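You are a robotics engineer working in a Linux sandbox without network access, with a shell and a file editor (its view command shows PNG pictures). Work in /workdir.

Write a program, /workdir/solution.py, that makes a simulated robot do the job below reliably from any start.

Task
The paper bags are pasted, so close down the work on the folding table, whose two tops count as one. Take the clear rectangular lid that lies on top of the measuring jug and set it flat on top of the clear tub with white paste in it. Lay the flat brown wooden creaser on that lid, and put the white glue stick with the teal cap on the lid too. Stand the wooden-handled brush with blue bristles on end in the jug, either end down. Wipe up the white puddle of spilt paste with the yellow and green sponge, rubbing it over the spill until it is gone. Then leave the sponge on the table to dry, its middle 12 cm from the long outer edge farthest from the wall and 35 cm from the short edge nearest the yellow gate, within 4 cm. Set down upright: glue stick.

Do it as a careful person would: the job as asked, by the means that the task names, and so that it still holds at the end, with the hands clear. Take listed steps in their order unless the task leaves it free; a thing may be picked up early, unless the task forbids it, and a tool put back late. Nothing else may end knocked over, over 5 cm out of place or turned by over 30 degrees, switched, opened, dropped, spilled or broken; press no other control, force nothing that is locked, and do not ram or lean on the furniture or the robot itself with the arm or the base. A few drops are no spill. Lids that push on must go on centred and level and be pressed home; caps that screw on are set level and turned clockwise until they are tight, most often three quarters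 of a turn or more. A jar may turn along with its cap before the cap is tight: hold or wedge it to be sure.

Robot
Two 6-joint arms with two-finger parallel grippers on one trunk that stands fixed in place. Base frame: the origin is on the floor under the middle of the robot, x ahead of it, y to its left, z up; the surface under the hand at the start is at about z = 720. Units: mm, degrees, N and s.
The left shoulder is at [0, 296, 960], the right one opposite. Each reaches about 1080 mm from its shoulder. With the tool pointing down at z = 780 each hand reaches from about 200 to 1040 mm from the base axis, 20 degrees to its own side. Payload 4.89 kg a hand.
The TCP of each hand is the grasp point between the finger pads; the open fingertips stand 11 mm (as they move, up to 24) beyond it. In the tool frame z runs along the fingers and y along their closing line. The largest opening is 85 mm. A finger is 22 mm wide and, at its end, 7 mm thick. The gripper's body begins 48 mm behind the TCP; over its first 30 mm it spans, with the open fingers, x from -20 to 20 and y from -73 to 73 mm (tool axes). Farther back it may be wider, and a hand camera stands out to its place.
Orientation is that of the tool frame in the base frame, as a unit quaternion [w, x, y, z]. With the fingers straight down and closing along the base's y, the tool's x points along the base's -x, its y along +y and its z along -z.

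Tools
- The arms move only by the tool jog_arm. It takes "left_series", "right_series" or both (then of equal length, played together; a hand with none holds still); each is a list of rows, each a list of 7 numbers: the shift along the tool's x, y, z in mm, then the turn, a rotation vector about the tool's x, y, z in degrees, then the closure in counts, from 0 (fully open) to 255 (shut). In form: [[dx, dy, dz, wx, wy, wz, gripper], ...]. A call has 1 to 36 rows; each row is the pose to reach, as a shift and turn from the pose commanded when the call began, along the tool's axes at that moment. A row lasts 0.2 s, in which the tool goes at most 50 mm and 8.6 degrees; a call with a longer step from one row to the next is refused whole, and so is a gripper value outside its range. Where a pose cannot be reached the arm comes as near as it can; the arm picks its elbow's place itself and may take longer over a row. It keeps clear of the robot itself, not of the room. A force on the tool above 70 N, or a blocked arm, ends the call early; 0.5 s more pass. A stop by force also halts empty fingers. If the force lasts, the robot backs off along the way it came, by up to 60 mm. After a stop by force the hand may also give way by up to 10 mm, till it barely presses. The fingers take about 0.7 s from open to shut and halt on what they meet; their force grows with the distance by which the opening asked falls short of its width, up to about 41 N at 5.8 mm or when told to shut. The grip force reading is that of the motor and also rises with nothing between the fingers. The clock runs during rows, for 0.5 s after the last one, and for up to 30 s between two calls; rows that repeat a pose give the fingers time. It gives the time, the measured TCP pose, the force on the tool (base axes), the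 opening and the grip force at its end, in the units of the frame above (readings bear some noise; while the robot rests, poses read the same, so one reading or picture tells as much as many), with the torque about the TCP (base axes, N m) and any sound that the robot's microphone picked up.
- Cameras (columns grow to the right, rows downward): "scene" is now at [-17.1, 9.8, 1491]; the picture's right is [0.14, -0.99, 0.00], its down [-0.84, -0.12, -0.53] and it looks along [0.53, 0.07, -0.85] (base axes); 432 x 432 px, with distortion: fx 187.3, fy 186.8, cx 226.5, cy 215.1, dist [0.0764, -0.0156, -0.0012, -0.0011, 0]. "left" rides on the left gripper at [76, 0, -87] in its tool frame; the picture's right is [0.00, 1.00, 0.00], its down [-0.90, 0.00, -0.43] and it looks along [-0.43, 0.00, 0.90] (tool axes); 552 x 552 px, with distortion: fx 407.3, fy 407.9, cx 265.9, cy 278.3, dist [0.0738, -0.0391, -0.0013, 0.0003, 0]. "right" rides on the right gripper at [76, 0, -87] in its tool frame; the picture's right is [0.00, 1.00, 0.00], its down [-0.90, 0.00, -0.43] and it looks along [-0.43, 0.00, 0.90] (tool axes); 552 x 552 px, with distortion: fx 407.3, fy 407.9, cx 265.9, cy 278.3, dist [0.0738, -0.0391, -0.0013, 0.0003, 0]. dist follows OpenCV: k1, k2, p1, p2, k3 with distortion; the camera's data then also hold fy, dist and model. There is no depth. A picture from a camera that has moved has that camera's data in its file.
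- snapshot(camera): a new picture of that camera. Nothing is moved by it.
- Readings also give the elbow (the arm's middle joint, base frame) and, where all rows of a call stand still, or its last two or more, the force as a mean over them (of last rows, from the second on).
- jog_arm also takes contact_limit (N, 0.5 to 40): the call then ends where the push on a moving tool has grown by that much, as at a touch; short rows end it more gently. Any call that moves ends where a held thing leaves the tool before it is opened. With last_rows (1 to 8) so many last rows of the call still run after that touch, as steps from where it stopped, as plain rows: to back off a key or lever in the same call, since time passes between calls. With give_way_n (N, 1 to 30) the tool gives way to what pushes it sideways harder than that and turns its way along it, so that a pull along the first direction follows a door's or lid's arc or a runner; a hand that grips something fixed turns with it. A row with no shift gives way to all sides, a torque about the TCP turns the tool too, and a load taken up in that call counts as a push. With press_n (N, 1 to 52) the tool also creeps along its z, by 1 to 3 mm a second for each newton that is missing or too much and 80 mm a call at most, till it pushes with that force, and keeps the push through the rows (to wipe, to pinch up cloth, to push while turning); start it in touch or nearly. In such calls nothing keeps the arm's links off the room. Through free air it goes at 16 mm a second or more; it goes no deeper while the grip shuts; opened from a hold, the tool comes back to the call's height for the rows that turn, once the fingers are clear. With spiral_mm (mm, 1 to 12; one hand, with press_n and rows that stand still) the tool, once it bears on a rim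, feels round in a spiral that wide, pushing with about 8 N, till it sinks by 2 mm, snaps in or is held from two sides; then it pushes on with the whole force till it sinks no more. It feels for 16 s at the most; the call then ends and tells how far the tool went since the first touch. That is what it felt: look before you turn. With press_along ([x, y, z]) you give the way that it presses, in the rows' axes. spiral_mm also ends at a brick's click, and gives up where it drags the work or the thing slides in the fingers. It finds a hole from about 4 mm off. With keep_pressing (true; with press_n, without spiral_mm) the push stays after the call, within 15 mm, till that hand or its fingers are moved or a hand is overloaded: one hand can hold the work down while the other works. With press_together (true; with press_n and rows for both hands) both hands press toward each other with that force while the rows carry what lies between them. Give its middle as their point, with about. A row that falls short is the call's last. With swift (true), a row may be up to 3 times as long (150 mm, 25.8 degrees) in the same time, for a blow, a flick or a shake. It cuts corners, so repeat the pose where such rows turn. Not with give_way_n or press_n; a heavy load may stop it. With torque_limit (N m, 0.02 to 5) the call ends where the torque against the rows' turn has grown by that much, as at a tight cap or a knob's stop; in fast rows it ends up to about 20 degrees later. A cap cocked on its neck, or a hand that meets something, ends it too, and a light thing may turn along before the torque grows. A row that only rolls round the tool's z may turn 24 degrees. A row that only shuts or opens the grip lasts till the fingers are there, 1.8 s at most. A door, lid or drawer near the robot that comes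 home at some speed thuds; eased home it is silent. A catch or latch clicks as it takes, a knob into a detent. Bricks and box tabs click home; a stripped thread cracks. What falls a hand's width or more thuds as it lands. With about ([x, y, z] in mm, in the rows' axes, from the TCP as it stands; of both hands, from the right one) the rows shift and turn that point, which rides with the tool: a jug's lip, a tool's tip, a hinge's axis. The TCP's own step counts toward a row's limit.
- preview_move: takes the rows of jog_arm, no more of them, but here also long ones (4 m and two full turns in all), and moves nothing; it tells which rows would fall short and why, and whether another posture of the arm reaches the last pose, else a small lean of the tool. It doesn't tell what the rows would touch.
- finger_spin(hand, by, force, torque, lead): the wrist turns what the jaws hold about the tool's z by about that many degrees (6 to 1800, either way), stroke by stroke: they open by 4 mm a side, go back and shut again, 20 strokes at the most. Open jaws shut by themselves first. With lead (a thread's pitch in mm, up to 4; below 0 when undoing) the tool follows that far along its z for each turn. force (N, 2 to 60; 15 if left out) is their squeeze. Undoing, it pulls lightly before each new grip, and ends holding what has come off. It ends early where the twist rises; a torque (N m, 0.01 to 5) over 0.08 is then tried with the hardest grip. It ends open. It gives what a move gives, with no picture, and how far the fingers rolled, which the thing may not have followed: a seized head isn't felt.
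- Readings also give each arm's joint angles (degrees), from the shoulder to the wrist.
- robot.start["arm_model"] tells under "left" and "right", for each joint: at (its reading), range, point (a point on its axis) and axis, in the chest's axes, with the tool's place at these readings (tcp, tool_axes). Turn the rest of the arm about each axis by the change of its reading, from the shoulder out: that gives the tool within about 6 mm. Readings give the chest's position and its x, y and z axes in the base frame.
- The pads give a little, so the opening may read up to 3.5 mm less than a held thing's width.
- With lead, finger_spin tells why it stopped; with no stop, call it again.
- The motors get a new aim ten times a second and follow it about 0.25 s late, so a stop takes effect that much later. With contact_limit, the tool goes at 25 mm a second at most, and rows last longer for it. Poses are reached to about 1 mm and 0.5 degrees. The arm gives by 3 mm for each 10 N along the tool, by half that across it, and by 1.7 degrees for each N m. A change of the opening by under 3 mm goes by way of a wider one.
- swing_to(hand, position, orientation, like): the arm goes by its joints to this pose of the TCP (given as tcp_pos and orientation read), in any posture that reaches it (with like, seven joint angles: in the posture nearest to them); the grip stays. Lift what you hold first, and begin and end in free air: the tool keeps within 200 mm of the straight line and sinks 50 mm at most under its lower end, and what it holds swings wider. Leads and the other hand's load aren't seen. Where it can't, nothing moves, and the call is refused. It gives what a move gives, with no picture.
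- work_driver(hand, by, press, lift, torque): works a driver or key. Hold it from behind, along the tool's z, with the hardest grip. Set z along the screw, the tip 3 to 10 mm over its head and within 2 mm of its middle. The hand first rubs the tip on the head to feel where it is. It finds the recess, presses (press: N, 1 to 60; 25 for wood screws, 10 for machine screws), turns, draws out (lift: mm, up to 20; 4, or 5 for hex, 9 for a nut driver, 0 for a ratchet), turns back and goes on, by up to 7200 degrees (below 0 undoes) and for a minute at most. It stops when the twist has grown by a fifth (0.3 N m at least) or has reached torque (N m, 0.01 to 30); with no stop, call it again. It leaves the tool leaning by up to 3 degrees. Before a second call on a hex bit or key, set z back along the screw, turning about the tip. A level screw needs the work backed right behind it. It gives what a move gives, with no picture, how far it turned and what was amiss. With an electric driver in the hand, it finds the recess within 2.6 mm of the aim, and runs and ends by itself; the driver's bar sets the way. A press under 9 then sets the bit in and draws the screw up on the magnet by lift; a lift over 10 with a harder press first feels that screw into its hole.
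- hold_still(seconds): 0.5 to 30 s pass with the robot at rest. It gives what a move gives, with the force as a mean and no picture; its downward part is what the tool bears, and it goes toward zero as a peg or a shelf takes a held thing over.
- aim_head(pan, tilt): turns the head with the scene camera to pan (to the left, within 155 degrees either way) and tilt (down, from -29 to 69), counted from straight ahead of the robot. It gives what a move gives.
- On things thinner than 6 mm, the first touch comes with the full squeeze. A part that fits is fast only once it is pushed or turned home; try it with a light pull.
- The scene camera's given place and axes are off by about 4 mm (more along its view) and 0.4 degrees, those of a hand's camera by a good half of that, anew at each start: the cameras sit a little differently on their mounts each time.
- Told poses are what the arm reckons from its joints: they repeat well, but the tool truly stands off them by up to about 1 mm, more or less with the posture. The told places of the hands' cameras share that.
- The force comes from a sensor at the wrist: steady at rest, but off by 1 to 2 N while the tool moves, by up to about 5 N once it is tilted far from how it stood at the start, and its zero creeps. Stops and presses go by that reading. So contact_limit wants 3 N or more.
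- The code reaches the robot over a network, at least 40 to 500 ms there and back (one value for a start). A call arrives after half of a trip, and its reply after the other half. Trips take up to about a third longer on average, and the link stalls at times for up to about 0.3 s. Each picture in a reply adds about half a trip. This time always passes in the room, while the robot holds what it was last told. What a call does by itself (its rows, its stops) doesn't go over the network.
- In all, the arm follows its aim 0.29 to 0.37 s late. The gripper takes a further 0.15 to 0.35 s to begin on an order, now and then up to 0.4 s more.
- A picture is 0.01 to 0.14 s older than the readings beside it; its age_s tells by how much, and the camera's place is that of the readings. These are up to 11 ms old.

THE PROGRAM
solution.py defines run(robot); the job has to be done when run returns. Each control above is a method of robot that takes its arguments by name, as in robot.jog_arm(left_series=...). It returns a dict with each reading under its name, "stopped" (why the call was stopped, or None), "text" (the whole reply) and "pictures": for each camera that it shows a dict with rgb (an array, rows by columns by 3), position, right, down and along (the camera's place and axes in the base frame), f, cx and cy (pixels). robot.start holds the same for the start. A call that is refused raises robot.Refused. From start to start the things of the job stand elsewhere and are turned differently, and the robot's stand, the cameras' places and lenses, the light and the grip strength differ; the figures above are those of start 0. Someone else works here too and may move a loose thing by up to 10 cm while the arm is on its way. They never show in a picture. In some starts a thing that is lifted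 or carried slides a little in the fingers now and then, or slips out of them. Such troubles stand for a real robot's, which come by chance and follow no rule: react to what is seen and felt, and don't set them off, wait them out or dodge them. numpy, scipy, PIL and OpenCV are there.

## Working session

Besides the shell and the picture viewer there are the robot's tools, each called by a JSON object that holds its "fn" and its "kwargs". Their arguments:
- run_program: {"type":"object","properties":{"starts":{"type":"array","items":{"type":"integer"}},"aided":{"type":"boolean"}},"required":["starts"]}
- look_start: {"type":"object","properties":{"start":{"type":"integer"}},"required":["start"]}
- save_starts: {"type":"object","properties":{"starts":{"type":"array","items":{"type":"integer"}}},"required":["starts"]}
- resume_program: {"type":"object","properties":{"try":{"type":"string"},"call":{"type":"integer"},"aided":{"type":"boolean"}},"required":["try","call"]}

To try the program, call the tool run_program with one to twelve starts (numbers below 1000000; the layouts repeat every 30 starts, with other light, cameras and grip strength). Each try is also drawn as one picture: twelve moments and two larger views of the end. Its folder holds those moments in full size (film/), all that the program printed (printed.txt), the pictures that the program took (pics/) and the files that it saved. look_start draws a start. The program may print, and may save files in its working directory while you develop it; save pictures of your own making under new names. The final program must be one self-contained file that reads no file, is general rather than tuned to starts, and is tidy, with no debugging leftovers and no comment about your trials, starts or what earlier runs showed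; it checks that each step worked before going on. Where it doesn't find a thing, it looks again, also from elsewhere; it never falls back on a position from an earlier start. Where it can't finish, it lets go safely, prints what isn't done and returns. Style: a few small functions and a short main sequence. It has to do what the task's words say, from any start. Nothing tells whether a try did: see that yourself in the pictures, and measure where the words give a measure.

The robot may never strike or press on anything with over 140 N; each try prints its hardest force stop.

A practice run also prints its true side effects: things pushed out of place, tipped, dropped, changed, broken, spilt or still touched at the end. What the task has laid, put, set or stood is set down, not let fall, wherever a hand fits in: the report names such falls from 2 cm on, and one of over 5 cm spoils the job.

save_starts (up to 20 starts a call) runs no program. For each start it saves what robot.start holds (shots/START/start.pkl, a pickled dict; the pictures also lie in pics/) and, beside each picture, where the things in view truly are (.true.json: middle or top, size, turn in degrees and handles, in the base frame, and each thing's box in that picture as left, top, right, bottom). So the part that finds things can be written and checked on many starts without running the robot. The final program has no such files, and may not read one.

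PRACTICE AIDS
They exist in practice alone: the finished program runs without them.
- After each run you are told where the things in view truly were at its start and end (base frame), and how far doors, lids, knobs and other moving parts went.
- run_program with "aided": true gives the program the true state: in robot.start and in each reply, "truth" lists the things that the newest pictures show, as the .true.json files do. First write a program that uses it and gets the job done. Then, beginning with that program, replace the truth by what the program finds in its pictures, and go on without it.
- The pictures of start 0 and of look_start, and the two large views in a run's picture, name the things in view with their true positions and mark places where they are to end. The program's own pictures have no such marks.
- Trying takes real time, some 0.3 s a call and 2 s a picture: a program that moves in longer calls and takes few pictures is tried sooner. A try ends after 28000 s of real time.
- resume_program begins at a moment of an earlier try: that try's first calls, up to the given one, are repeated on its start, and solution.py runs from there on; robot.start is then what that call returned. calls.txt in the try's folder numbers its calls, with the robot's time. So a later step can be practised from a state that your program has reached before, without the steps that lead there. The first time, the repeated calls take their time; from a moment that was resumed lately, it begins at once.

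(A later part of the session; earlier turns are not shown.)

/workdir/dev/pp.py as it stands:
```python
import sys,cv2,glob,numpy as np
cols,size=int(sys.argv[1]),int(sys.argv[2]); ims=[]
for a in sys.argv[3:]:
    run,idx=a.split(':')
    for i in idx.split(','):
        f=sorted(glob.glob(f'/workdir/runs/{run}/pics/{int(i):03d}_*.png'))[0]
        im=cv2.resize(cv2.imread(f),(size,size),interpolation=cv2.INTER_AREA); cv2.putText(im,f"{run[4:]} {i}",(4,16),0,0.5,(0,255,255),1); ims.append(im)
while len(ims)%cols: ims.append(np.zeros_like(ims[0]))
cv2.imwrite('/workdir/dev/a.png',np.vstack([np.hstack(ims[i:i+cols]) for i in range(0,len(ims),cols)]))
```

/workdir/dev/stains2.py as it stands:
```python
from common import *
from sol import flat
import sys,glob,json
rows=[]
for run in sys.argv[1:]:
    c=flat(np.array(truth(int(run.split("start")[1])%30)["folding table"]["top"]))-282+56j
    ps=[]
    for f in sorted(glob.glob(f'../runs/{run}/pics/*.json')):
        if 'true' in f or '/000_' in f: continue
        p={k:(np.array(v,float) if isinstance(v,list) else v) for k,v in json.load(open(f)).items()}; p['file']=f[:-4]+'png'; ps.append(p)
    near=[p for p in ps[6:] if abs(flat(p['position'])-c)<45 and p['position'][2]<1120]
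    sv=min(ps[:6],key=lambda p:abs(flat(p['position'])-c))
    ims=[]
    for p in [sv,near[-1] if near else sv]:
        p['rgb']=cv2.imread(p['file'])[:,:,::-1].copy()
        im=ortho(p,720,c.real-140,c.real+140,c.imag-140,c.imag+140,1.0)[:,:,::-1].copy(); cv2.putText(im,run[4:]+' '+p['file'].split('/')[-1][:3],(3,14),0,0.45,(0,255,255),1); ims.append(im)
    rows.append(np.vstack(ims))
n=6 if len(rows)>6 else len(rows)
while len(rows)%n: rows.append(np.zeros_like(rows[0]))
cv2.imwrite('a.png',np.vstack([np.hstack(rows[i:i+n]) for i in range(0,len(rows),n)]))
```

{"fn": "run_program", "kwargs": {"starts": [19,25,18,13,7,4,9,15], "aided": true}}

```text
start 19: the program ran to its end; ended at 253 s after 67 calls; force stops 0; side effects: sponge was laid on the spill, not wiped over it; picture: runs/038_start19/film.png
truly, at the start (base frame, mm): tub lid middle [651.0, -345.0, 868.0], turned -99.0 degrees; paste tub middle [647.0, 17.0, 747.0], turned 90.0 degrees; wooden creaser middle [582.0, 336.0, 724.0], turned 7.0 degrees; glue stick middle [961.0, 264.0, 768.0], turned -71.0 degrees; paste brush middle [414.0, -67.0, 726.0], turned -77.0 degrees; measuring jug middle [649.0, -360.0, 792.0], turned -99.0 degrees; sponge middle [581.0, -139.0, 736.0]; folding table top [811.0, 100.0, 720.0], turned -90.0 degrees
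truly, at the end (base frame, mm): tub lid middle [649.0, 31.0, 777.0], turned 95.0 degrees; paste tub middle [647.0, 27.0, 747.0], turned 95.0 degrees; wooden creaser middle [582.0, 336.0, 724.0], turned 7.0 degrees; glue stick middle [961.0, 264.0, 768.0], turned -71.0 degrees; paste brush middle [414.0, -67.0, 726.0], turned -77.0 degrees; measuring jug middle [649.0, -360.0, 792.0], turned -99.0 degrees; sponge middle [592.0, -158.0, 736.0]; folding table top [811.0, 100.0, 720.0], turned -90.0 degrees; half-made paper bag middle [981.0, 73.0, 724.0]; card bag former middle [1030.0, 74.0, 721.0], turned -89.0 degrees
[28] Trying again: the lid slipped out of the fingers
[35] f 0.7 lost at [646.9, -46.7, 807.5, 88.7, -0.2] truth [{'name': 'tub lid', 'centre': [647.0, -105.0, 770.0], 'size': [183.0, 133.0, 7.0], 'yaw': -92.0, 'tilt': 11, 'foot_top_z': [749.0, 791.0]}]
[252] done True

start 25: the program ran to its end; ended at 171 s after 47 calls; force stops 0; side effects: sponge was laid on the spill, not wiped over it; picture: runs/038_start25/film.png
truly, at the start (base frame, mm): tub lid middle [590.0, -303.0, 868.0], turned -143.0 degrees; paste tub middle [665.0, 132.0, 747.0], turned 16.0 degrees; wooden creaser middle [691.0, 318.0, 724.0], turned 78.0 degrees; glue stick middle [615.0, 401.0, 768.0], turned -8.0 degrees; paste brush middle [542.0, -134.0, 726.0], turned -7.0 degrees; measuring jug middle [578.0, -312.0, 792.0], turned -143.0 degrees; sponge middle [519.0, -16.0, 736.0]; folding table top [761.0, 150.0, 720.0], turned -90.0 degrees; single paper bag middle [750.0, 474.0, 721.0]
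truly, at the end (base frame, mm): tub lid middle [667.0, 132.0, 777.0], turned 17.0 degrees; paste tub middle [665.0, 132.0, 747.0], turned 16.0 degrees; wooden creaser middle [691.0, 318.0, 724.0], turned 78.0 degrees; glue stick middle [615.0, 401.0, 768.0], turned -8.0 degrees; paste brush middle [542.0, -134.0, 726.0], turned -7.0 degrees; measuring jug middle [578.0, -312.0, 792.0], turned -143.0 degrees; sponge middle [519.0, -16.0, 736.0]; folding table top [761.0, 150.0, 720.0], turned -90.0 degrees; half-made paper bag middle [931.0, 123.0, 724.0]; card bag former middle [980.0, 124.0, 721.0], turned -89.0 degrees; single paper bag middle [750.0, 474.0, 721.0]
[29] Trying again: the lid slipped out of the fingers
[41] f 0.62 lost at [675.4, 54.3, 808.7, -201.3, -0.2] truth [{'name': 'tub lid', 'centre': [681.0, -19.0, 753.0], 'size': [183.0, 133.0, 7.0], 'yaw': -40.0, 'tilt': 16, 'foot_top_z': [719.0, 787.0]}]
[171] done True

start 18: the program ran to its end; ended at 155 s after 42 calls; force stops 0; side effects: sponge was laid on the spill, not wiped over it; picture: runs/038_start18/film.png
truly, at the start (base frame, mm): tub lid middle [494.0, -374.0, 868.0], turned -160.0 degrees; paste tub middle [642.0, -14.0, 747.0], turned 101.0 degrees; wooden creaser middle [710.0, 227.0, 724.0], turned 122.0 degrees; glue stick middle [670.0, 343.0, 768.0], turned 167.0 degrees; paste brush middle [357.0, -19.0, 726.0], turned 93.0 degrees; measuring jug middle [480.0, -379.0, 792.0], turned -160.0 degrees; sponge middle [462.0, -62.0, 736.0]; folding table top [761.0, 150.0, 720.0], turned -90.0 degrees
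truly, at the end (base frame, mm): tub lid middle [641.0, -14.0, 777.0], turned -79.0 degrees; paste tub middle [641.0, -11.0, 747.0], turned 99.0 degrees; wooden creaser middle [710.0, 227.0, 724.0], turned 122.0 degrees; glue stick middle [670.0, 343.0, 768.0], turned 167.0 degrees; paste brush middle [357.0, -19.0, 726.0], turned 93.0 degrees; measuring jug middle [480.0, -379.0, 792.0], turned -160.0 degrees; sponge middle [462.0, -62.0, 736.0]; folding table top [761.0, 150.0, 720.0], turned -90.0 degrees; half-made paper bag middle [931.0, 123.0, 724.0]; card bag former middle [980.0, 124.0, 721.0], turned -89.0 degrees
[24] Trying again: the lid slipped out of the fingers
[31] f 0.7 lost at [624.7, -80.7, 807.0, 86.9, -0.4] truth [{'name': 'tub lid', 'centre': [604.0, -165.0, 756.0], 'size': [183.0, 133.0, 7.0], 'yaw': -94.0, 'tilt': 22, 'foot_top_z': [719.0, 793.0]}]
[155] done True

start 13: the program ran to its end; ended at 129 s after 42 calls; force stops 0; side effects: sponge was laid on the spill, not wiped over it; picture: runs/038_start13/film.png
truly, at the start (base frame, mm): tub lid middle [617.0, -299.0, 868.0], turned -90.0 degrees; paste tub middle [720.0, 10.0, 747.0], turned -90.0 degrees; wooden creaser middle [644.0, 385.0, 724.0], turned 171.0 degrees; glue stick middle [941.0, 427.0, 768.0], turned -24.0 degrees; paste brush middle [466.0, -149.0, 726.0], turned 54.0 degrees; measuring jug middle [617.0, -314.0, 792.0], turned -90.0 degrees; sponge middle [584.0, 17.0, 736.0]; folding table top [811.0, 150.0, 720.0], turned -90.0 degrees
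truly, at the end (base frame, mm): tub lid middle [722.0, 10.0, 777.0], turned 90.0 degrees; paste tub middle [720.0, 10.0, 747.0], turned -90.0 degrees; paste brush middle [466.0, -149.0, 726.0], turned 54.0 degrees; measuring jug middle [617.0, -314.0, 792.0], turned -90.0 degrees; sponge middle [584.0, 17.0, 736.0]; folding table top [811.0, 150.0, 720.0], turned -90.0 degrees; half-made paper bag middle [981.0, 123.0, 724.0]; card bag former middle [1030.0, 124.0, 721.0], turned -89.0 degrees
[26] Trying again: the lid slipped out of the fingers
[33] f 0.8 lost at [714.0, -8.8, 807.8, 90.0, -0.2] truth [{'name': 'tub lid', 'centre': [698.0, -57.0, 777.0], 'size': [183.0, 133.0, 7.0], 'yaw': -89.0, 'tilt': 0, 'foot_top_z': [773.0, 780.0]}]
[129] done True

start 7: the program ran to its end; ended at 109 s after 37 calls; force stops 0; side effects: tub lid was dropped, not set down; sponge was laid on the spill, not wiped over it; tub lid was let fall 10 cm into its place; picture: runs/038_start7/film.png
truly, at the start (base frame, mm): tub lid middle [663.0, -87.0, 868.0], turned -79.0 degrees; paste tub middle [757.0, 134.0, 747.0], turned -64.0 degrees; wooden creaser middle [736.0, 316.0, 724.0], turned -59.0 degrees; glue stick middle [832.0, 308.0, 768.0], turned -177.0 degrees; paste brush middle [500.0, -67.0, 726.0], turned -73.0 degrees; measuring jug middle [666.0, -101.0, 792.0], turned -79.0 degrees; sponge middle [592.0, 136.0, 736.0]; folding table top [811.0, 200.0, 720.0], turned -90.0 degrees
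truly, at the end (base frame, mm): tub lid middle [761.0, 138.0, 777.0], turned 116.0 degrees; paste tub middle [757.0, 134.0, 747.0], turned -64.0 degrees; wooden creaser middle [736.0, 316.0, 724.0], turned -59.0 degrees; glue stick middle [832.0, 308.0, 768.0], turned -177.0 degrees; paste brush middle [500.0, -67.0, 726.0], turned -73.0 degrees; measuring jug middle [666.0, -101.0, 792.0], turned -79.0 degrees; sponge middle [592.0, 136.0, 736.0]; folding table top [811.0, 200.0, 720.0], turned -90.0 degrees; half-made paper bag middle [981.0, 173.0, 724.0]; card bag former middle [1030.0, 174.0, 721.0], turned -89.0 degrees
[25] Trying again: the lid slipped out of the fingers
[36] f 0.72 lost at [751.7, 120.9, 872.1, -244.6, 0.1] truth [{'name': 'tub lid', 'centre': [745.0, 93.0, 777.0], 'size': [183.0, 133.0, 7.0], 'yaw': -67.0, 'tilt': 0, 'foot_top_z': [773.0, 780.0]}]
[109] done True

start 4: the program ran to its end; ended at 116 s after 36 calls; force stops 0; side effects: sponge was laid on the spill, not wiped over it; picture: runs/038_start4/film.png
truly, at the start (base frame, mm): tub lid middle [666.0, -245.0, 868.0], turned -101.0 degrees; paste tub middle [738.0, 96.0, 747.0], turned -106.0 degrees; wooden creaser middle [619.0, 519.0, 724.0], turned -177.0 degrees; glue stick middle [775.0, 404.0, 768.0], turned 103.0 degrees; paste brush middle [442.0, -189.0, 726.0], turned 82.0 degrees; measuring jug middle [663.0, -259.0, 792.0], turned -101.0 degrees; sponge middle [582.0, 120.0, 736.0]; folding table top [811.0, 200.0, 720.0], turned -90.0 degrees
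truly, at the end (base frame, mm): tub lid middle [737.0, 98.0, 777.0], turned -107.0 degrees; paste tub middle [738.0, 96.0, 747.0], turned -106.0 degrees; paste brush middle [442.0, -189.0, 726.0], turned 82.0 degrees; measuring jug middle [663.0, -259.0, 792.0], turned -101.0 degrees; sponge middle [582.0, 120.0, 736.0]; folding table top [811.0, 200.0, 720.0], turned -90.0 degrees; half-made paper bag middle [981.0, 173.0, 724.0]; card bag former middle [1030.0, 174.0, 721.0], turned -89.0 degrees
[28] Trying again: the lid slipped out of the fingers
[40] f 0.8 lost at [733.3, 76.4, 808.0, 74.8, -0.1] truth [{'name': 'tub lid', 'centre': [727.0, 39.0, 777.0], 'size': [183.0, 133.0, 7.0], 'yaw': -105.0, 'tilt': 0, 'foot_top_z': [773.0, 780.0]}]
[115] done True

start 9: the program ran to its end; ended at 110 s after 37 calls; force stops 0; side effects: sponge was laid on the spill, not wiped over it; picture: runs/038_start9/film.png
truly, at the start (base frame, mm): tub lid middle [610.0, -305.0, 868.0], turned 102.0 degrees; paste tub middle [623.0, -9.0, 747.0], turned 46.0 degrees; wooden creaser middle [610.0, 227.0, 724.0], turned -124.0 degrees; glue stick middle [805.0, 292.0, 768.0], turned 79.0 degrees; paste brush middle [443.0, -344.0, 726.0], turned 78.0 degrees; measuring jug middle [607.0, -291.0, 792.0], turned 102.0 degrees; sponge middle [451.0, -150.0, 736.0]; folding table top [761.0, 100.0, 720.0], turned -90.0 degrees
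truly, at the end (base frame, mm): tub lid middle [625.0, -13.0, 777.0], turned -134.0 degrees; paste tub middle [623.0, -9.0, 747.0], turned 46.0 degrees; wooden creaser middle [610.0, 227.0, 724.0], turned -124.0 degrees; glue stick middle [805.0, 292.0, 768.0], turned 79.0 degrees; paste brush middle [443.0, -344.0, 726.0], turned 78.0 degrees; measuring jug middle [608.0, -291.0, 792.0], turned 102.0 degrees; sponge middle [451.0, -150.0, 736.0]; folding table top [761.0, 100.0, 720.0], turned -90.0 degrees; half-made paper bag middle [931.0, 73.0, 724.0]; card bag former middle [980.0, 74.0, 721.0], turned -89.0 degrees
[26] Trying again: the lid slipped out of the fingers
[32] f 0.5 lost at [613.1, -95.1, 872.6, 62.4, -0.3] truth [{'name': 'tub lid', 'centre': [683.0, -141.0, 724.0], 'size': [183.0, 133.0, 7.0], 'yaw': 54.0, 'tilt': 0, 'foot_top_z': [720.0, 727.0]}]
[110] done True

start 15: the program ran to its end; ended at 191 s after 53 calls; force stops 0; side effects: sponge was laid on the spill, not wiped over it; picture: runs/038_start15/film.png
truly, at the start (base frame, mm): tub lid middle [648.0, -187.0, 868.0], turned -68.0 degrees; paste tub middle [750.0, 92.0, 747.0], turned -76.0 degrees; wooden creaser middle [635.0, 329.0, 724.0], turned -100.0 degrees; glue stick middle [674.0, 225.0, 768.0], turned -99.0 degrees; paste brush middle [483.0, -266.0, 726.0], turned -111.0 degrees; measuring jug middle [653.0, -201.0, 792.0], turned -68.0 degrees; sponge middle [572.0, 92.0, 736.0]; folding table top [811.0, 150.0, 720.0], turned -90.0 degrees
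truly, at the end (base frame, mm): tub lid middle [752.0, 89.0, 777.0], turned -76.0 degrees; paste tub middle [747.0, 94.0, 747.0], turned -75.0 degrees; wooden creaser middle [635.0, 329.0, 724.0], turned -100.0 degrees; glue stick middle [674.0, 225.0, 768.0], turned -99.0 degrees; paste brush middle [483.0, -266.0, 726.0], turned -111.0 degrees; measuring jug middle [651.0, -205.0, 792.0], turned -69.0 degrees; sponge middle [572.0, 92.0, 736.0]; folding table top [811.0, 150.0, 720.0], turned -90.0 degrees; half-made paper bag middle [981.0, 123.0, 724.0]; card bag former middle [1030.0, 124.0, 721.0], turned -89.0 degrees
[28] Trying again: the lid slipped out of the fingers
[40] f 0.75 lost at [753.2, 41.6, 807.7, -96.0, 0.2] truth [{'name': 'tub lid', 'centre': [755.0, -50.0, 759.0], 'size': [183.0, 133.0, 7.0], 'yaw': 60.0, 'tilt': 19, 'foot_top_z': [718.0, 799.0]}]
[191] done True
```

```bash
cd /workdir; cp dev/sol.py dev/sol_v12.py; cp dev/sol.py solution.py; python -c "import solution"; python -m pyflakes solution.py 2>&1 | head; grep -n "open(\|pickle\|truth\|_dbg" solution.py
```

```text
python3.13: No module named pyflakes
```

{"fn": "run_program", "kwargs": {"starts": [97,98,99,100,101,102,103,104,105,106,107,108]}}

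```text
start 97: the program ran to its end; ended at 329 s after 125 calls; force stops 0; side effects: none; picture: runs/039_start97/film.png
truly, at the start (base frame, mm): tub lid middle [663.0, -87.0, 868.0], turned -79.0 degrees; paste tub middle [757.0, 134.0, 747.0], turned -64.0 degrees; wooden creaser middle [736.0, 316.0, 724.0], turned -59.0 degrees; glue stick middle [832.0, 308.0, 768.0], turned -177.0 degrees; paste brush middle [500.0, -67.0, 726.0], turned -73.0 degrees; measuring jug middle [666.0, -101.0, 792.0], turned -79.0 degrees; sponge middle [592.0, 136.0, 736.0]; folding table top [811.0, 200.0, 720.0], turned -90.0 degrees
truly, at the end (base frame, mm): tub lid middle [760.0, 136.0, 777.0], turned -64.0 degrees; paste tub middle [757.0, 134.0, 747.0], turned -64.0 degrees; wooden creaser middle [746.0, 162.0, 781.0], turned -40.0 degrees; glue stick middle [761.0, 76.0, 825.0], turned 149.0 degrees; paste brush middle [692.0, -68.0, 823.0], turned -152.0 degrees; measuring jug middle [665.0, -102.0, 792.0], turned -79.0 degrees; sponge middle [506.0, -49.0, 736.0]; folding table top [811.0, 200.0, 720.0], turned -90.0 degrees

start 98: the program ran to its end; ended at 342 s after 126 calls; force stops 0; side effects: none; picture: runs/039_start98/film.png
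truly, at the start (base frame, mm): tub lid middle [708.0, -108.0, 868.0], turned -77.0 degrees; paste tub middle [778.0, 146.0, 747.0], turned 144.0 degrees; wooden creaser middle [719.0, 357.0, 724.0], turned 176.0 degrees; glue stick middle [862.0, 342.0, 768.0], turned -27.0 degrees; paste brush middle [529.0, -140.0, 726.0], turned -51.0 degrees; measuring jug middle [711.0, -122.0, 792.0], turned -77.0 degrees; sponge middle [559.0, 65.0, 736.0]; folding table top [861.0, 200.0, 720.0], turned -90.0 degrees
truly, at the end (base frame, mm): tub lid middle [780.0, 145.0, 777.0], turned 143.0 degrees; paste tub middle [778.0, 146.0, 747.0], turned 144.0 degrees; wooden creaser middle [760.0, 159.0, 781.0], turned 135.0 degrees; glue stick middle [808.0, 91.0, 825.0], turned -34.0 degrees; paste brush middle [753.0, -97.0, 827.0], turned -167.0 degrees; measuring jug middle [712.0, -122.0, 792.0], turned -77.0 degrees; sponge middle [556.0, -49.0, 736.0]; folding table top [861.0, 200.0, 720.0], turned -90.0 degrees

start 99: the program ran to its end; ended at 358 s after 139 calls; force stops 0; side effects: none; picture: runs/039_start99/film.png
truly, at the start (base frame, mm): tub lid middle [610.0, -305.0, 868.0], turned 102.0 degrees; paste tub middle [623.0, -9.0, 747.0], turned 46.0 degrees; wooden creaser middle [610.0, 227.0, 724.0], turned -124.0 degrees; glue stick middle [805.0, 292.0, 768.0], turned 79.0 degrees; paste brush middle [443.0, -344.0, 726.0], turned 78.0 degrees; measuring jug middle [607.0, -291.0, 792.0], turned 102.0 degrees; sponge middle [451.0, -150.0, 736.0]; folding table top [761.0, 100.0, 720.0], turned -90.0 degrees
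truly, at the end (base frame, mm): tub lid middle [624.0, -8.0, 777.0], turned 46.0 degrees; paste tub middle [623.0, -9.0, 747.0], turned 46.0 degrees; wooden creaser middle [641.0, 15.0, 781.0], turned -82.0 degrees; glue stick middle [569.0, -30.0, 825.0], turned -26.0 degrees; paste brush middle [645.0, -304.0, 823.0], turned 180.0 degrees; measuring jug middle [607.0, -291.0, 792.0], turned 102.0 degrees; sponge middle [459.0, -154.0, 736.0]; folding table top [761.0, 100.0, 720.0], turned -90.0 degrees
Trying again: the fingers missed the brush

start 100: the program ran to its end; ended at 368 s after 139 calls; force stops 0; side effects: none; picture: runs/039_start100/film.png
truly, at the start (base frame, mm): tub lid middle [583.0, -321.0, 868.0], turned -75.0 degrees; paste tub middle [688.0, 37.0, 747.0], turned 57.0 degrees; wooden creaser middle [588.0, 380.0, 724.0], turned 163.0 degrees; glue stick middle [767.0, 296.0, 768.0], turned -60.0 degrees; paste brush middle [388.0, -330.0, 726.0], turned -61.0 degrees; measuring jug middle [587.0, -335.0, 792.0], turned -75.0 degrees; sponge middle [450.0, -24.0, 736.0]; folding table top [761.0, 100.0, 720.0], turned -90.0 degrees
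truly, at the end (base frame, mm): tub lid middle [687.0, 37.0, 777.0], turned 58.0 degrees; paste tub middle [688.0, 37.0, 747.0], turned 58.0 degrees; wooden creaser middle [705.0, 60.0, 781.0], turned 139.0 degrees; glue stick middle [636.0, 5.0, 825.0], turned -3.0 degrees; paste brush middle [618.0, -319.0, 823.0], turned 180.0 degrees; measuring jug middle [587.0, -335.0, 792.0], turned -75.0 degrees; sponge middle [452.0, -147.0, 736.0]; folding table top [761.0, 100.0, 720.0], turned -90.0 degrees
Trying again: the fingers missed the brush

start 101: the program ran to its end; ended at 353 s after 128 calls; force stops 0; side effects: none; picture: runs/039_start101/film.png
truly, at the start (base frame, mm): tub lid middle [581.0, -322.0, 868.0], turned -122.0 degrees; paste tub middle [721.0, 52.0, 747.0], turned -89.0 degrees; wooden creaser middle [580.0, 259.0, 724.0], turned -131.0 degrees; glue stick middle [684.0, 211.0, 768.0], turned -155.0 degrees; paste brush middle [542.0, -37.0, 726.0], turned 43.0 degrees; measuring jug middle [573.0, -334.0, 792.0], turned -122.0 degrees; sponge middle [367.0, -23.0, 736.0]; folding table top [761.0, 100.0, 720.0], turned -90.0 degrees
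truly, at the end (base frame, mm): tub lid middle [722.0, 50.0, 777.0], turned 91.0 degrees; paste tub middle [721.0, 52.0, 747.0], turned -89.0 degrees; wooden creaser middle [718.0, 25.0, 781.0], turned -65.0 degrees; glue stick middle [696.0, 106.0, 825.0], turned -94.0 degrees; paste brush middle [616.0, -328.0, 823.0], turned 165.0 degrees; measuring jug middle [574.0, -335.0, 792.0], turned -122.0 degrees; sponge middle [456.0, -154.0, 736.0]; folding table top [761.0, 100.0, 720.0], turned -90.0 degrees

start 102: the program ran to its end; ended at 354 s after 129 calls; force stops 0; side effects: none; picture: runs/039_start102/film.png
truly, at the start (base frame, mm): tub lid middle [641.0, -220.0, 868.0], turned -92.0 degrees; paste tub middle [753.0, 47.0, 747.0], turned 122.0 degrees; wooden creaser middle [658.0, 258.0, 724.0], turned -18.0 degrees; glue stick middle [812.0, 231.0, 768.0], turned -68.0 degrees; paste brush middle [503.0, -307.0, 726.0], turned 76.0 degrees; measuring jug middle [640.0, -235.0, 792.0], turned -92.0 degrees; sponge middle [435.0, 115.0, 736.0]; folding table top [811.0, 200.0, 720.0], turned -90.0 degrees
truly, at the end (base frame, mm): tub lid middle [754.0, 49.0, 777.0], turned -58.0 degrees; paste tub middle [753.0, 47.0, 747.0], turned 122.0 degrees; wooden creaser middle [736.0, 73.0, 781.0], turned -36.0 degrees; glue stick middle [760.0, -6.0, 825.0], turned -97.0 degrees; paste brush middle [676.0, -222.0, 823.0], turned 179.0 degrees; measuring jug middle [640.0, -235.0, 792.0], turned -92.0 degrees; sponge middle [502.0, -46.0, 736.0]; folding table top [811.0, 200.0, 720.0], turned -90.0 degrees

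start 103: the program ran to its end; ended at 372 s after 126 calls; force stops 0; side effects: none; picture: runs/039_start103/film.png
truly, at the start (base frame, mm): tub lid middle [617.0, -299.0, 868.0], turned -90.0 degrees; paste tub middle [720.0, 10.0, 747.0], turned -90.0 degrees; wooden creaser middle [644.0, 385.0, 724.0], turned 171.0 degrees; glue stick middle [941.0, 427.0, 768.0], turned -24.0 degrees; paste brush middle [466.0, -149.0, 726.0], turned 54.0 degrees; measuring jug middle [617.0, -314.0, 792.0], turned -90.0 degrees; sponge middle [584.0, 17.0, 736.0]; folding table top [811.0, 150.0, 720.0], turned -90.0 degrees
truly, at the end (base frame, mm): tub lid middle [718.0, 10.0, 777.0], turned -90.0 degrees; paste tub middle [720.0, 10.0, 747.0], turned -90.0 degrees; wooden creaser middle [719.0, 37.0, 781.0], turned 144.0 degrees; glue stick middle [692.0, -43.0, 825.0], turned -84.0 degrees; paste brush middle [653.0, -297.0, 823.0], turned -179.0 degrees; measuring jug middle [617.0, -314.0, 792.0], turned -90.0 degrees; sponge middle [507.0, -99.0, 736.0]; folding table top [811.0, 150.0, 720.0], turned -90.0 degrees

start 104: the program ran to its end; ended at 352 s after 128 calls; force stops 0; side effects: none; picture: runs/039_start104/film.png
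truly, at the start (base frame, mm): tub lid middle [676.0, -425.0, 868.0], turned 91.0 degrees; paste tub middle [735.0, -57.0, 747.0], turned -132.0 degrees; wooden creaser middle [621.0, 304.0, 724.0], turned 124.0 degrees; glue stick middle [866.0, 318.0, 768.0], turned 72.0 degrees; paste brush middle [514.0, -236.0, 726.0], turned 48.0 degrees; measuring jug middle [676.0, -410.0, 792.0], turned 91.0 degrees; sponge middle [489.0, -30.0, 736.0]; folding table top [861.0, 100.0, 720.0], turned -90.0 degrees
truly, at the end (base frame, mm): tub lid middle [734.0, -56.0, 777.0], turned 47.0 degrees; paste tub middle [735.0, -57.0, 747.0], turned -132.0 degrees; wooden creaser middle [757.0, -39.0, 781.0], turned 128.0 degrees; glue stick middle [682.0, -84.0, 825.0], turned -67.0 degrees; paste brush middle [716.0, -433.0, 825.0], turned 167.0 degrees; measuring jug middle [676.0, -410.0, 792.0], turned 91.0 degrees; sponge middle [558.0, -153.0, 736.0]; folding table top [861.0, 100.0, 720.0], turned -90.0 degrees

start 105: the program ran to its end; ended at 353 s after 125 calls; force stops 0; side effects: none; picture: runs/039_start105/film.png
truly, at the start (base frame, mm): tub lid middle [648.0, -187.0, 868.0], turned -68.0 degrees; paste tub middle [750.0, 92.0, 747.0], turned -76.0 degrees; wooden creaser middle [635.0, 329.0, 724.0], turned -100.0 degrees; glue stick middle [674.0, 225.0, 768.0], turned -99.0 degrees; paste brush middle [483.0, -266.0, 726.0], turned -111.0 degrees; measuring jug middle [653.0, -201.0, 792.0], turned -68.0 degrees; sponge middle [572.0, 92.0, 736.0]; folding table top [811.0, 150.0, 720.0], turned -90.0 degrees; single paper bag middle [800.0, 474.0, 721.0]
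truly, at the end (base frame, mm): tub lid middle [752.0, 93.0, 777.0], turned -76.0 degrees; paste tub middle [750.0, 92.0, 747.0], turned -76.0 degrees; wooden creaser middle [755.0, 67.0, 781.0], turned -53.0 degrees; glue stick middle [714.0, 139.0, 825.0], turned -24.0 degrees; paste brush middle [680.0, -186.0, 823.0], turned -1.0 degrees; measuring jug middle [652.0, -201.0, 792.0], turned -68.0 degrees; sponge middle [505.0, -98.0, 736.0]; folding table top [811.0, 150.0, 720.0], turned -90.0 degrees

start 106: the program ran to its end; ended at 336 s after 125 calls; force stops 0; side effects: none; picture: runs/039_start106/film.png
truly, at the start (base frame, mm): tub lid middle [692.0, -332.0, 868.0], turned 176.0 degrees; paste tub middle [793.0, 40.0, 747.0], turned -158.0 degrees; wooden creaser middle [625.0, 392.0, 724.0], turned -77.0 degrees; glue stick middle [863.0, 259.0, 768.0], turned -88.0 degrees; paste brush middle [472.0, -8.0, 726.0], turned 92.0 degrees; measuring jug middle [677.0, -331.0, 792.0], turned 176.0 degrees; sponge middle [578.0, 19.0, 736.0]; folding table top [861.0, 150.0, 720.0], turned -90.0 degrees
truly, at the end (base frame, mm): tub lid middle [794.0, 42.0, 777.0], turned -158.0 degrees; paste tub middle [793.0, 40.0, 747.0], turned -158.0 degrees; wooden creaser middle [763.0, 32.0, 781.0], turned -73.0 degrees; glue stick middle [832.0, 83.0, 825.0], turned -96.0 degrees; paste brush middle [728.0, -340.0, 821.0], turned 164.0 degrees; measuring jug middle [677.0, -331.0, 792.0], turned 176.0 degrees; sponge middle [557.0, -98.0, 736.0]; folding table top [861.0, 150.0, 720.0], turned -90.0 degrees

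start 107: the program ran to its end; ended at 354 s after 127 calls; force stops 0; side effects: none; picture: runs/039_start107/film.png
truly, at the start (base frame, mm): tub lid middle [528.0, -370.0, 868.0], turned -165.0 degrees; paste tub middle [767.0, -9.0, 747.0], turned -103.0 degrees; wooden creaser middle [877.0, 228.0, 724.0], turned -80.0 degrees; glue stick middle [961.0, 261.0, 768.0], turned -85.0 degrees; paste brush middle [463.0, -174.0, 726.0], turned -95.0 degrees; measuring jug middle [514.0, -374.0, 792.0], turned -165.0 degrees; sponge middle [518.0, 40.0, 736.0]; folding table top [811.0, 100.0, 720.0], turned -90.0 degrees
truly, at the end (base frame, mm): tub lid middle [769.0, -9.0, 777.0], turned -103.0 degrees; paste tub middle [767.0, -9.0, 747.0], turned -103.0 degrees; wooden creaser middle [770.0, 18.0, 781.0], turned -49.0 degrees; glue stick middle [734.0, -57.0, 825.0], turned -158.0 degrees; paste brush middle [553.0, -345.0, 822.0], turned -137.0 degrees; measuring jug middle [514.0, -374.0, 792.0], turned -165.0 degrees; sponge middle [506.0, -145.0, 736.0]; folding table top [811.0, 100.0, 720.0], turned -90.0 degrees

start 108: the program ran to its end; ended at 344 s after 128 calls; force stops 0; side effects: none; picture: runs/039_start108/film.png
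truly, at the start (base frame, mm): tub lid middle [494.0, -374.0, 868.0], turned -160.0 degrees; paste tub middle [642.0, -14.0, 747.0], turned 101.0 degrees; wooden creaser middle [710.0, 227.0, 724.0], turned 122.0 degrees; glue stick middle [670.0, 343.0, 768.0], turned 167.0 degrees; paste brush middle [357.0, -19.0, 726.0], turned 93.0 degrees; measuring jug middle [480.0, -379.0, 792.0], turned -160.0 degrees; sponge middle [462.0, -62.0, 736.0]; folding table top [761.0, 150.0, 720.0], turned -90.0 degrees
truly, at the end (base frame, mm): tub lid middle [643.0, -13.0, 777.0], turned -79.0 degrees; paste tub middle [642.0, -14.0, 747.0], turned 101.0 degrees; wooden creaser middle [640.0, 16.0, 781.0], turned 124.0 degrees; glue stick middle [677.0, -63.0, 825.0], turned 119.0 degrees; paste brush middle [520.0, -397.0, 822.0], turned 136.0 degrees; measuring jug middle [480.0, -379.0, 792.0], turned -160.0 degrees; sponge middle [458.0, -98.0, 736.0]; folding table top [761.0, 150.0, 720.0], turned -90.0 degrees
```

```bash
cd /workdir/dev; python stains2.py $(ls -d ../runs/039_start* | sed 's#../runs/##') 2>&1 | tail; cp a.png b.png; for s in 99 100; do ls ../runs/039_start$s/pics | grep png | sed 's/.png//' | tr '\n' ' '; echo; done
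```

```text
000_left 000_right 000_scene 003_right 006_right 008_right 011_right 015_left 017_left 021_right 024_right 028_right 031_right 033_right 036_right 043_right 049_right 050_right 054_left 057_left 063_left 069_left 070_left 073_left 075_left 080_left 086_left 090_right 092_right 095_right 103_right 105_right 107_right 110_right 117_right 125_right 127_right 131_left 133_left 135_left 158_left 161_right 163_right 164_right 166_right 169_right 
000_left 000_right 000_scene 003_right 006_right 008_right 011_right 015_left 017_left 021_right 024_right 028_right 031_right 033_right 036_right 044_right 050_right 051_right 056_left 058_left 065_left 071_left 072_left 075_left 077_left 082_left 088_left 092_right 094_right 097_right 105_right 107_right 110_right 112_right 118_right 127_right 129_right 132_left 135_left 137_left 159_left 161_left 163_left 164_left 168_right 170_right 
```

View /workdir/dev/b.png

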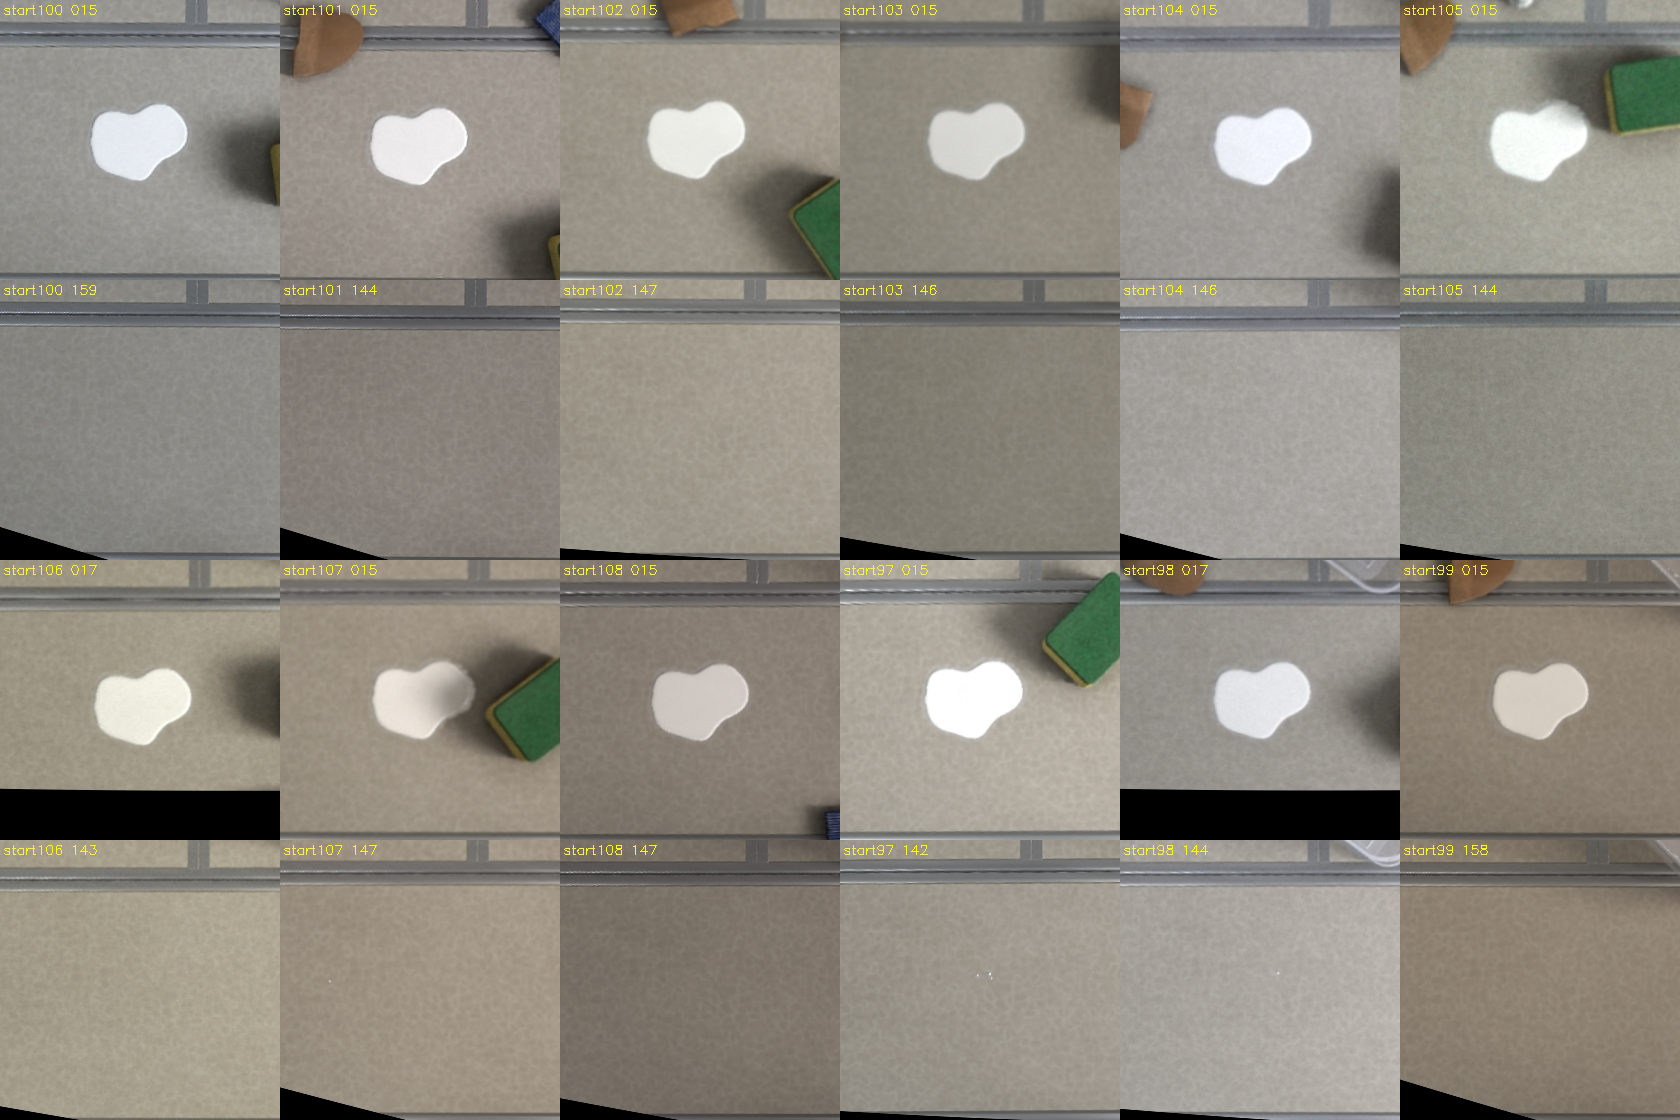

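```bash
cd /workdir/dev; python pp.py 4 414 039_start99:92,95,103,105 039_start100:94,97,105,107; cmp sol_v12.py ../solution.py && echo same
```

```text
same
```

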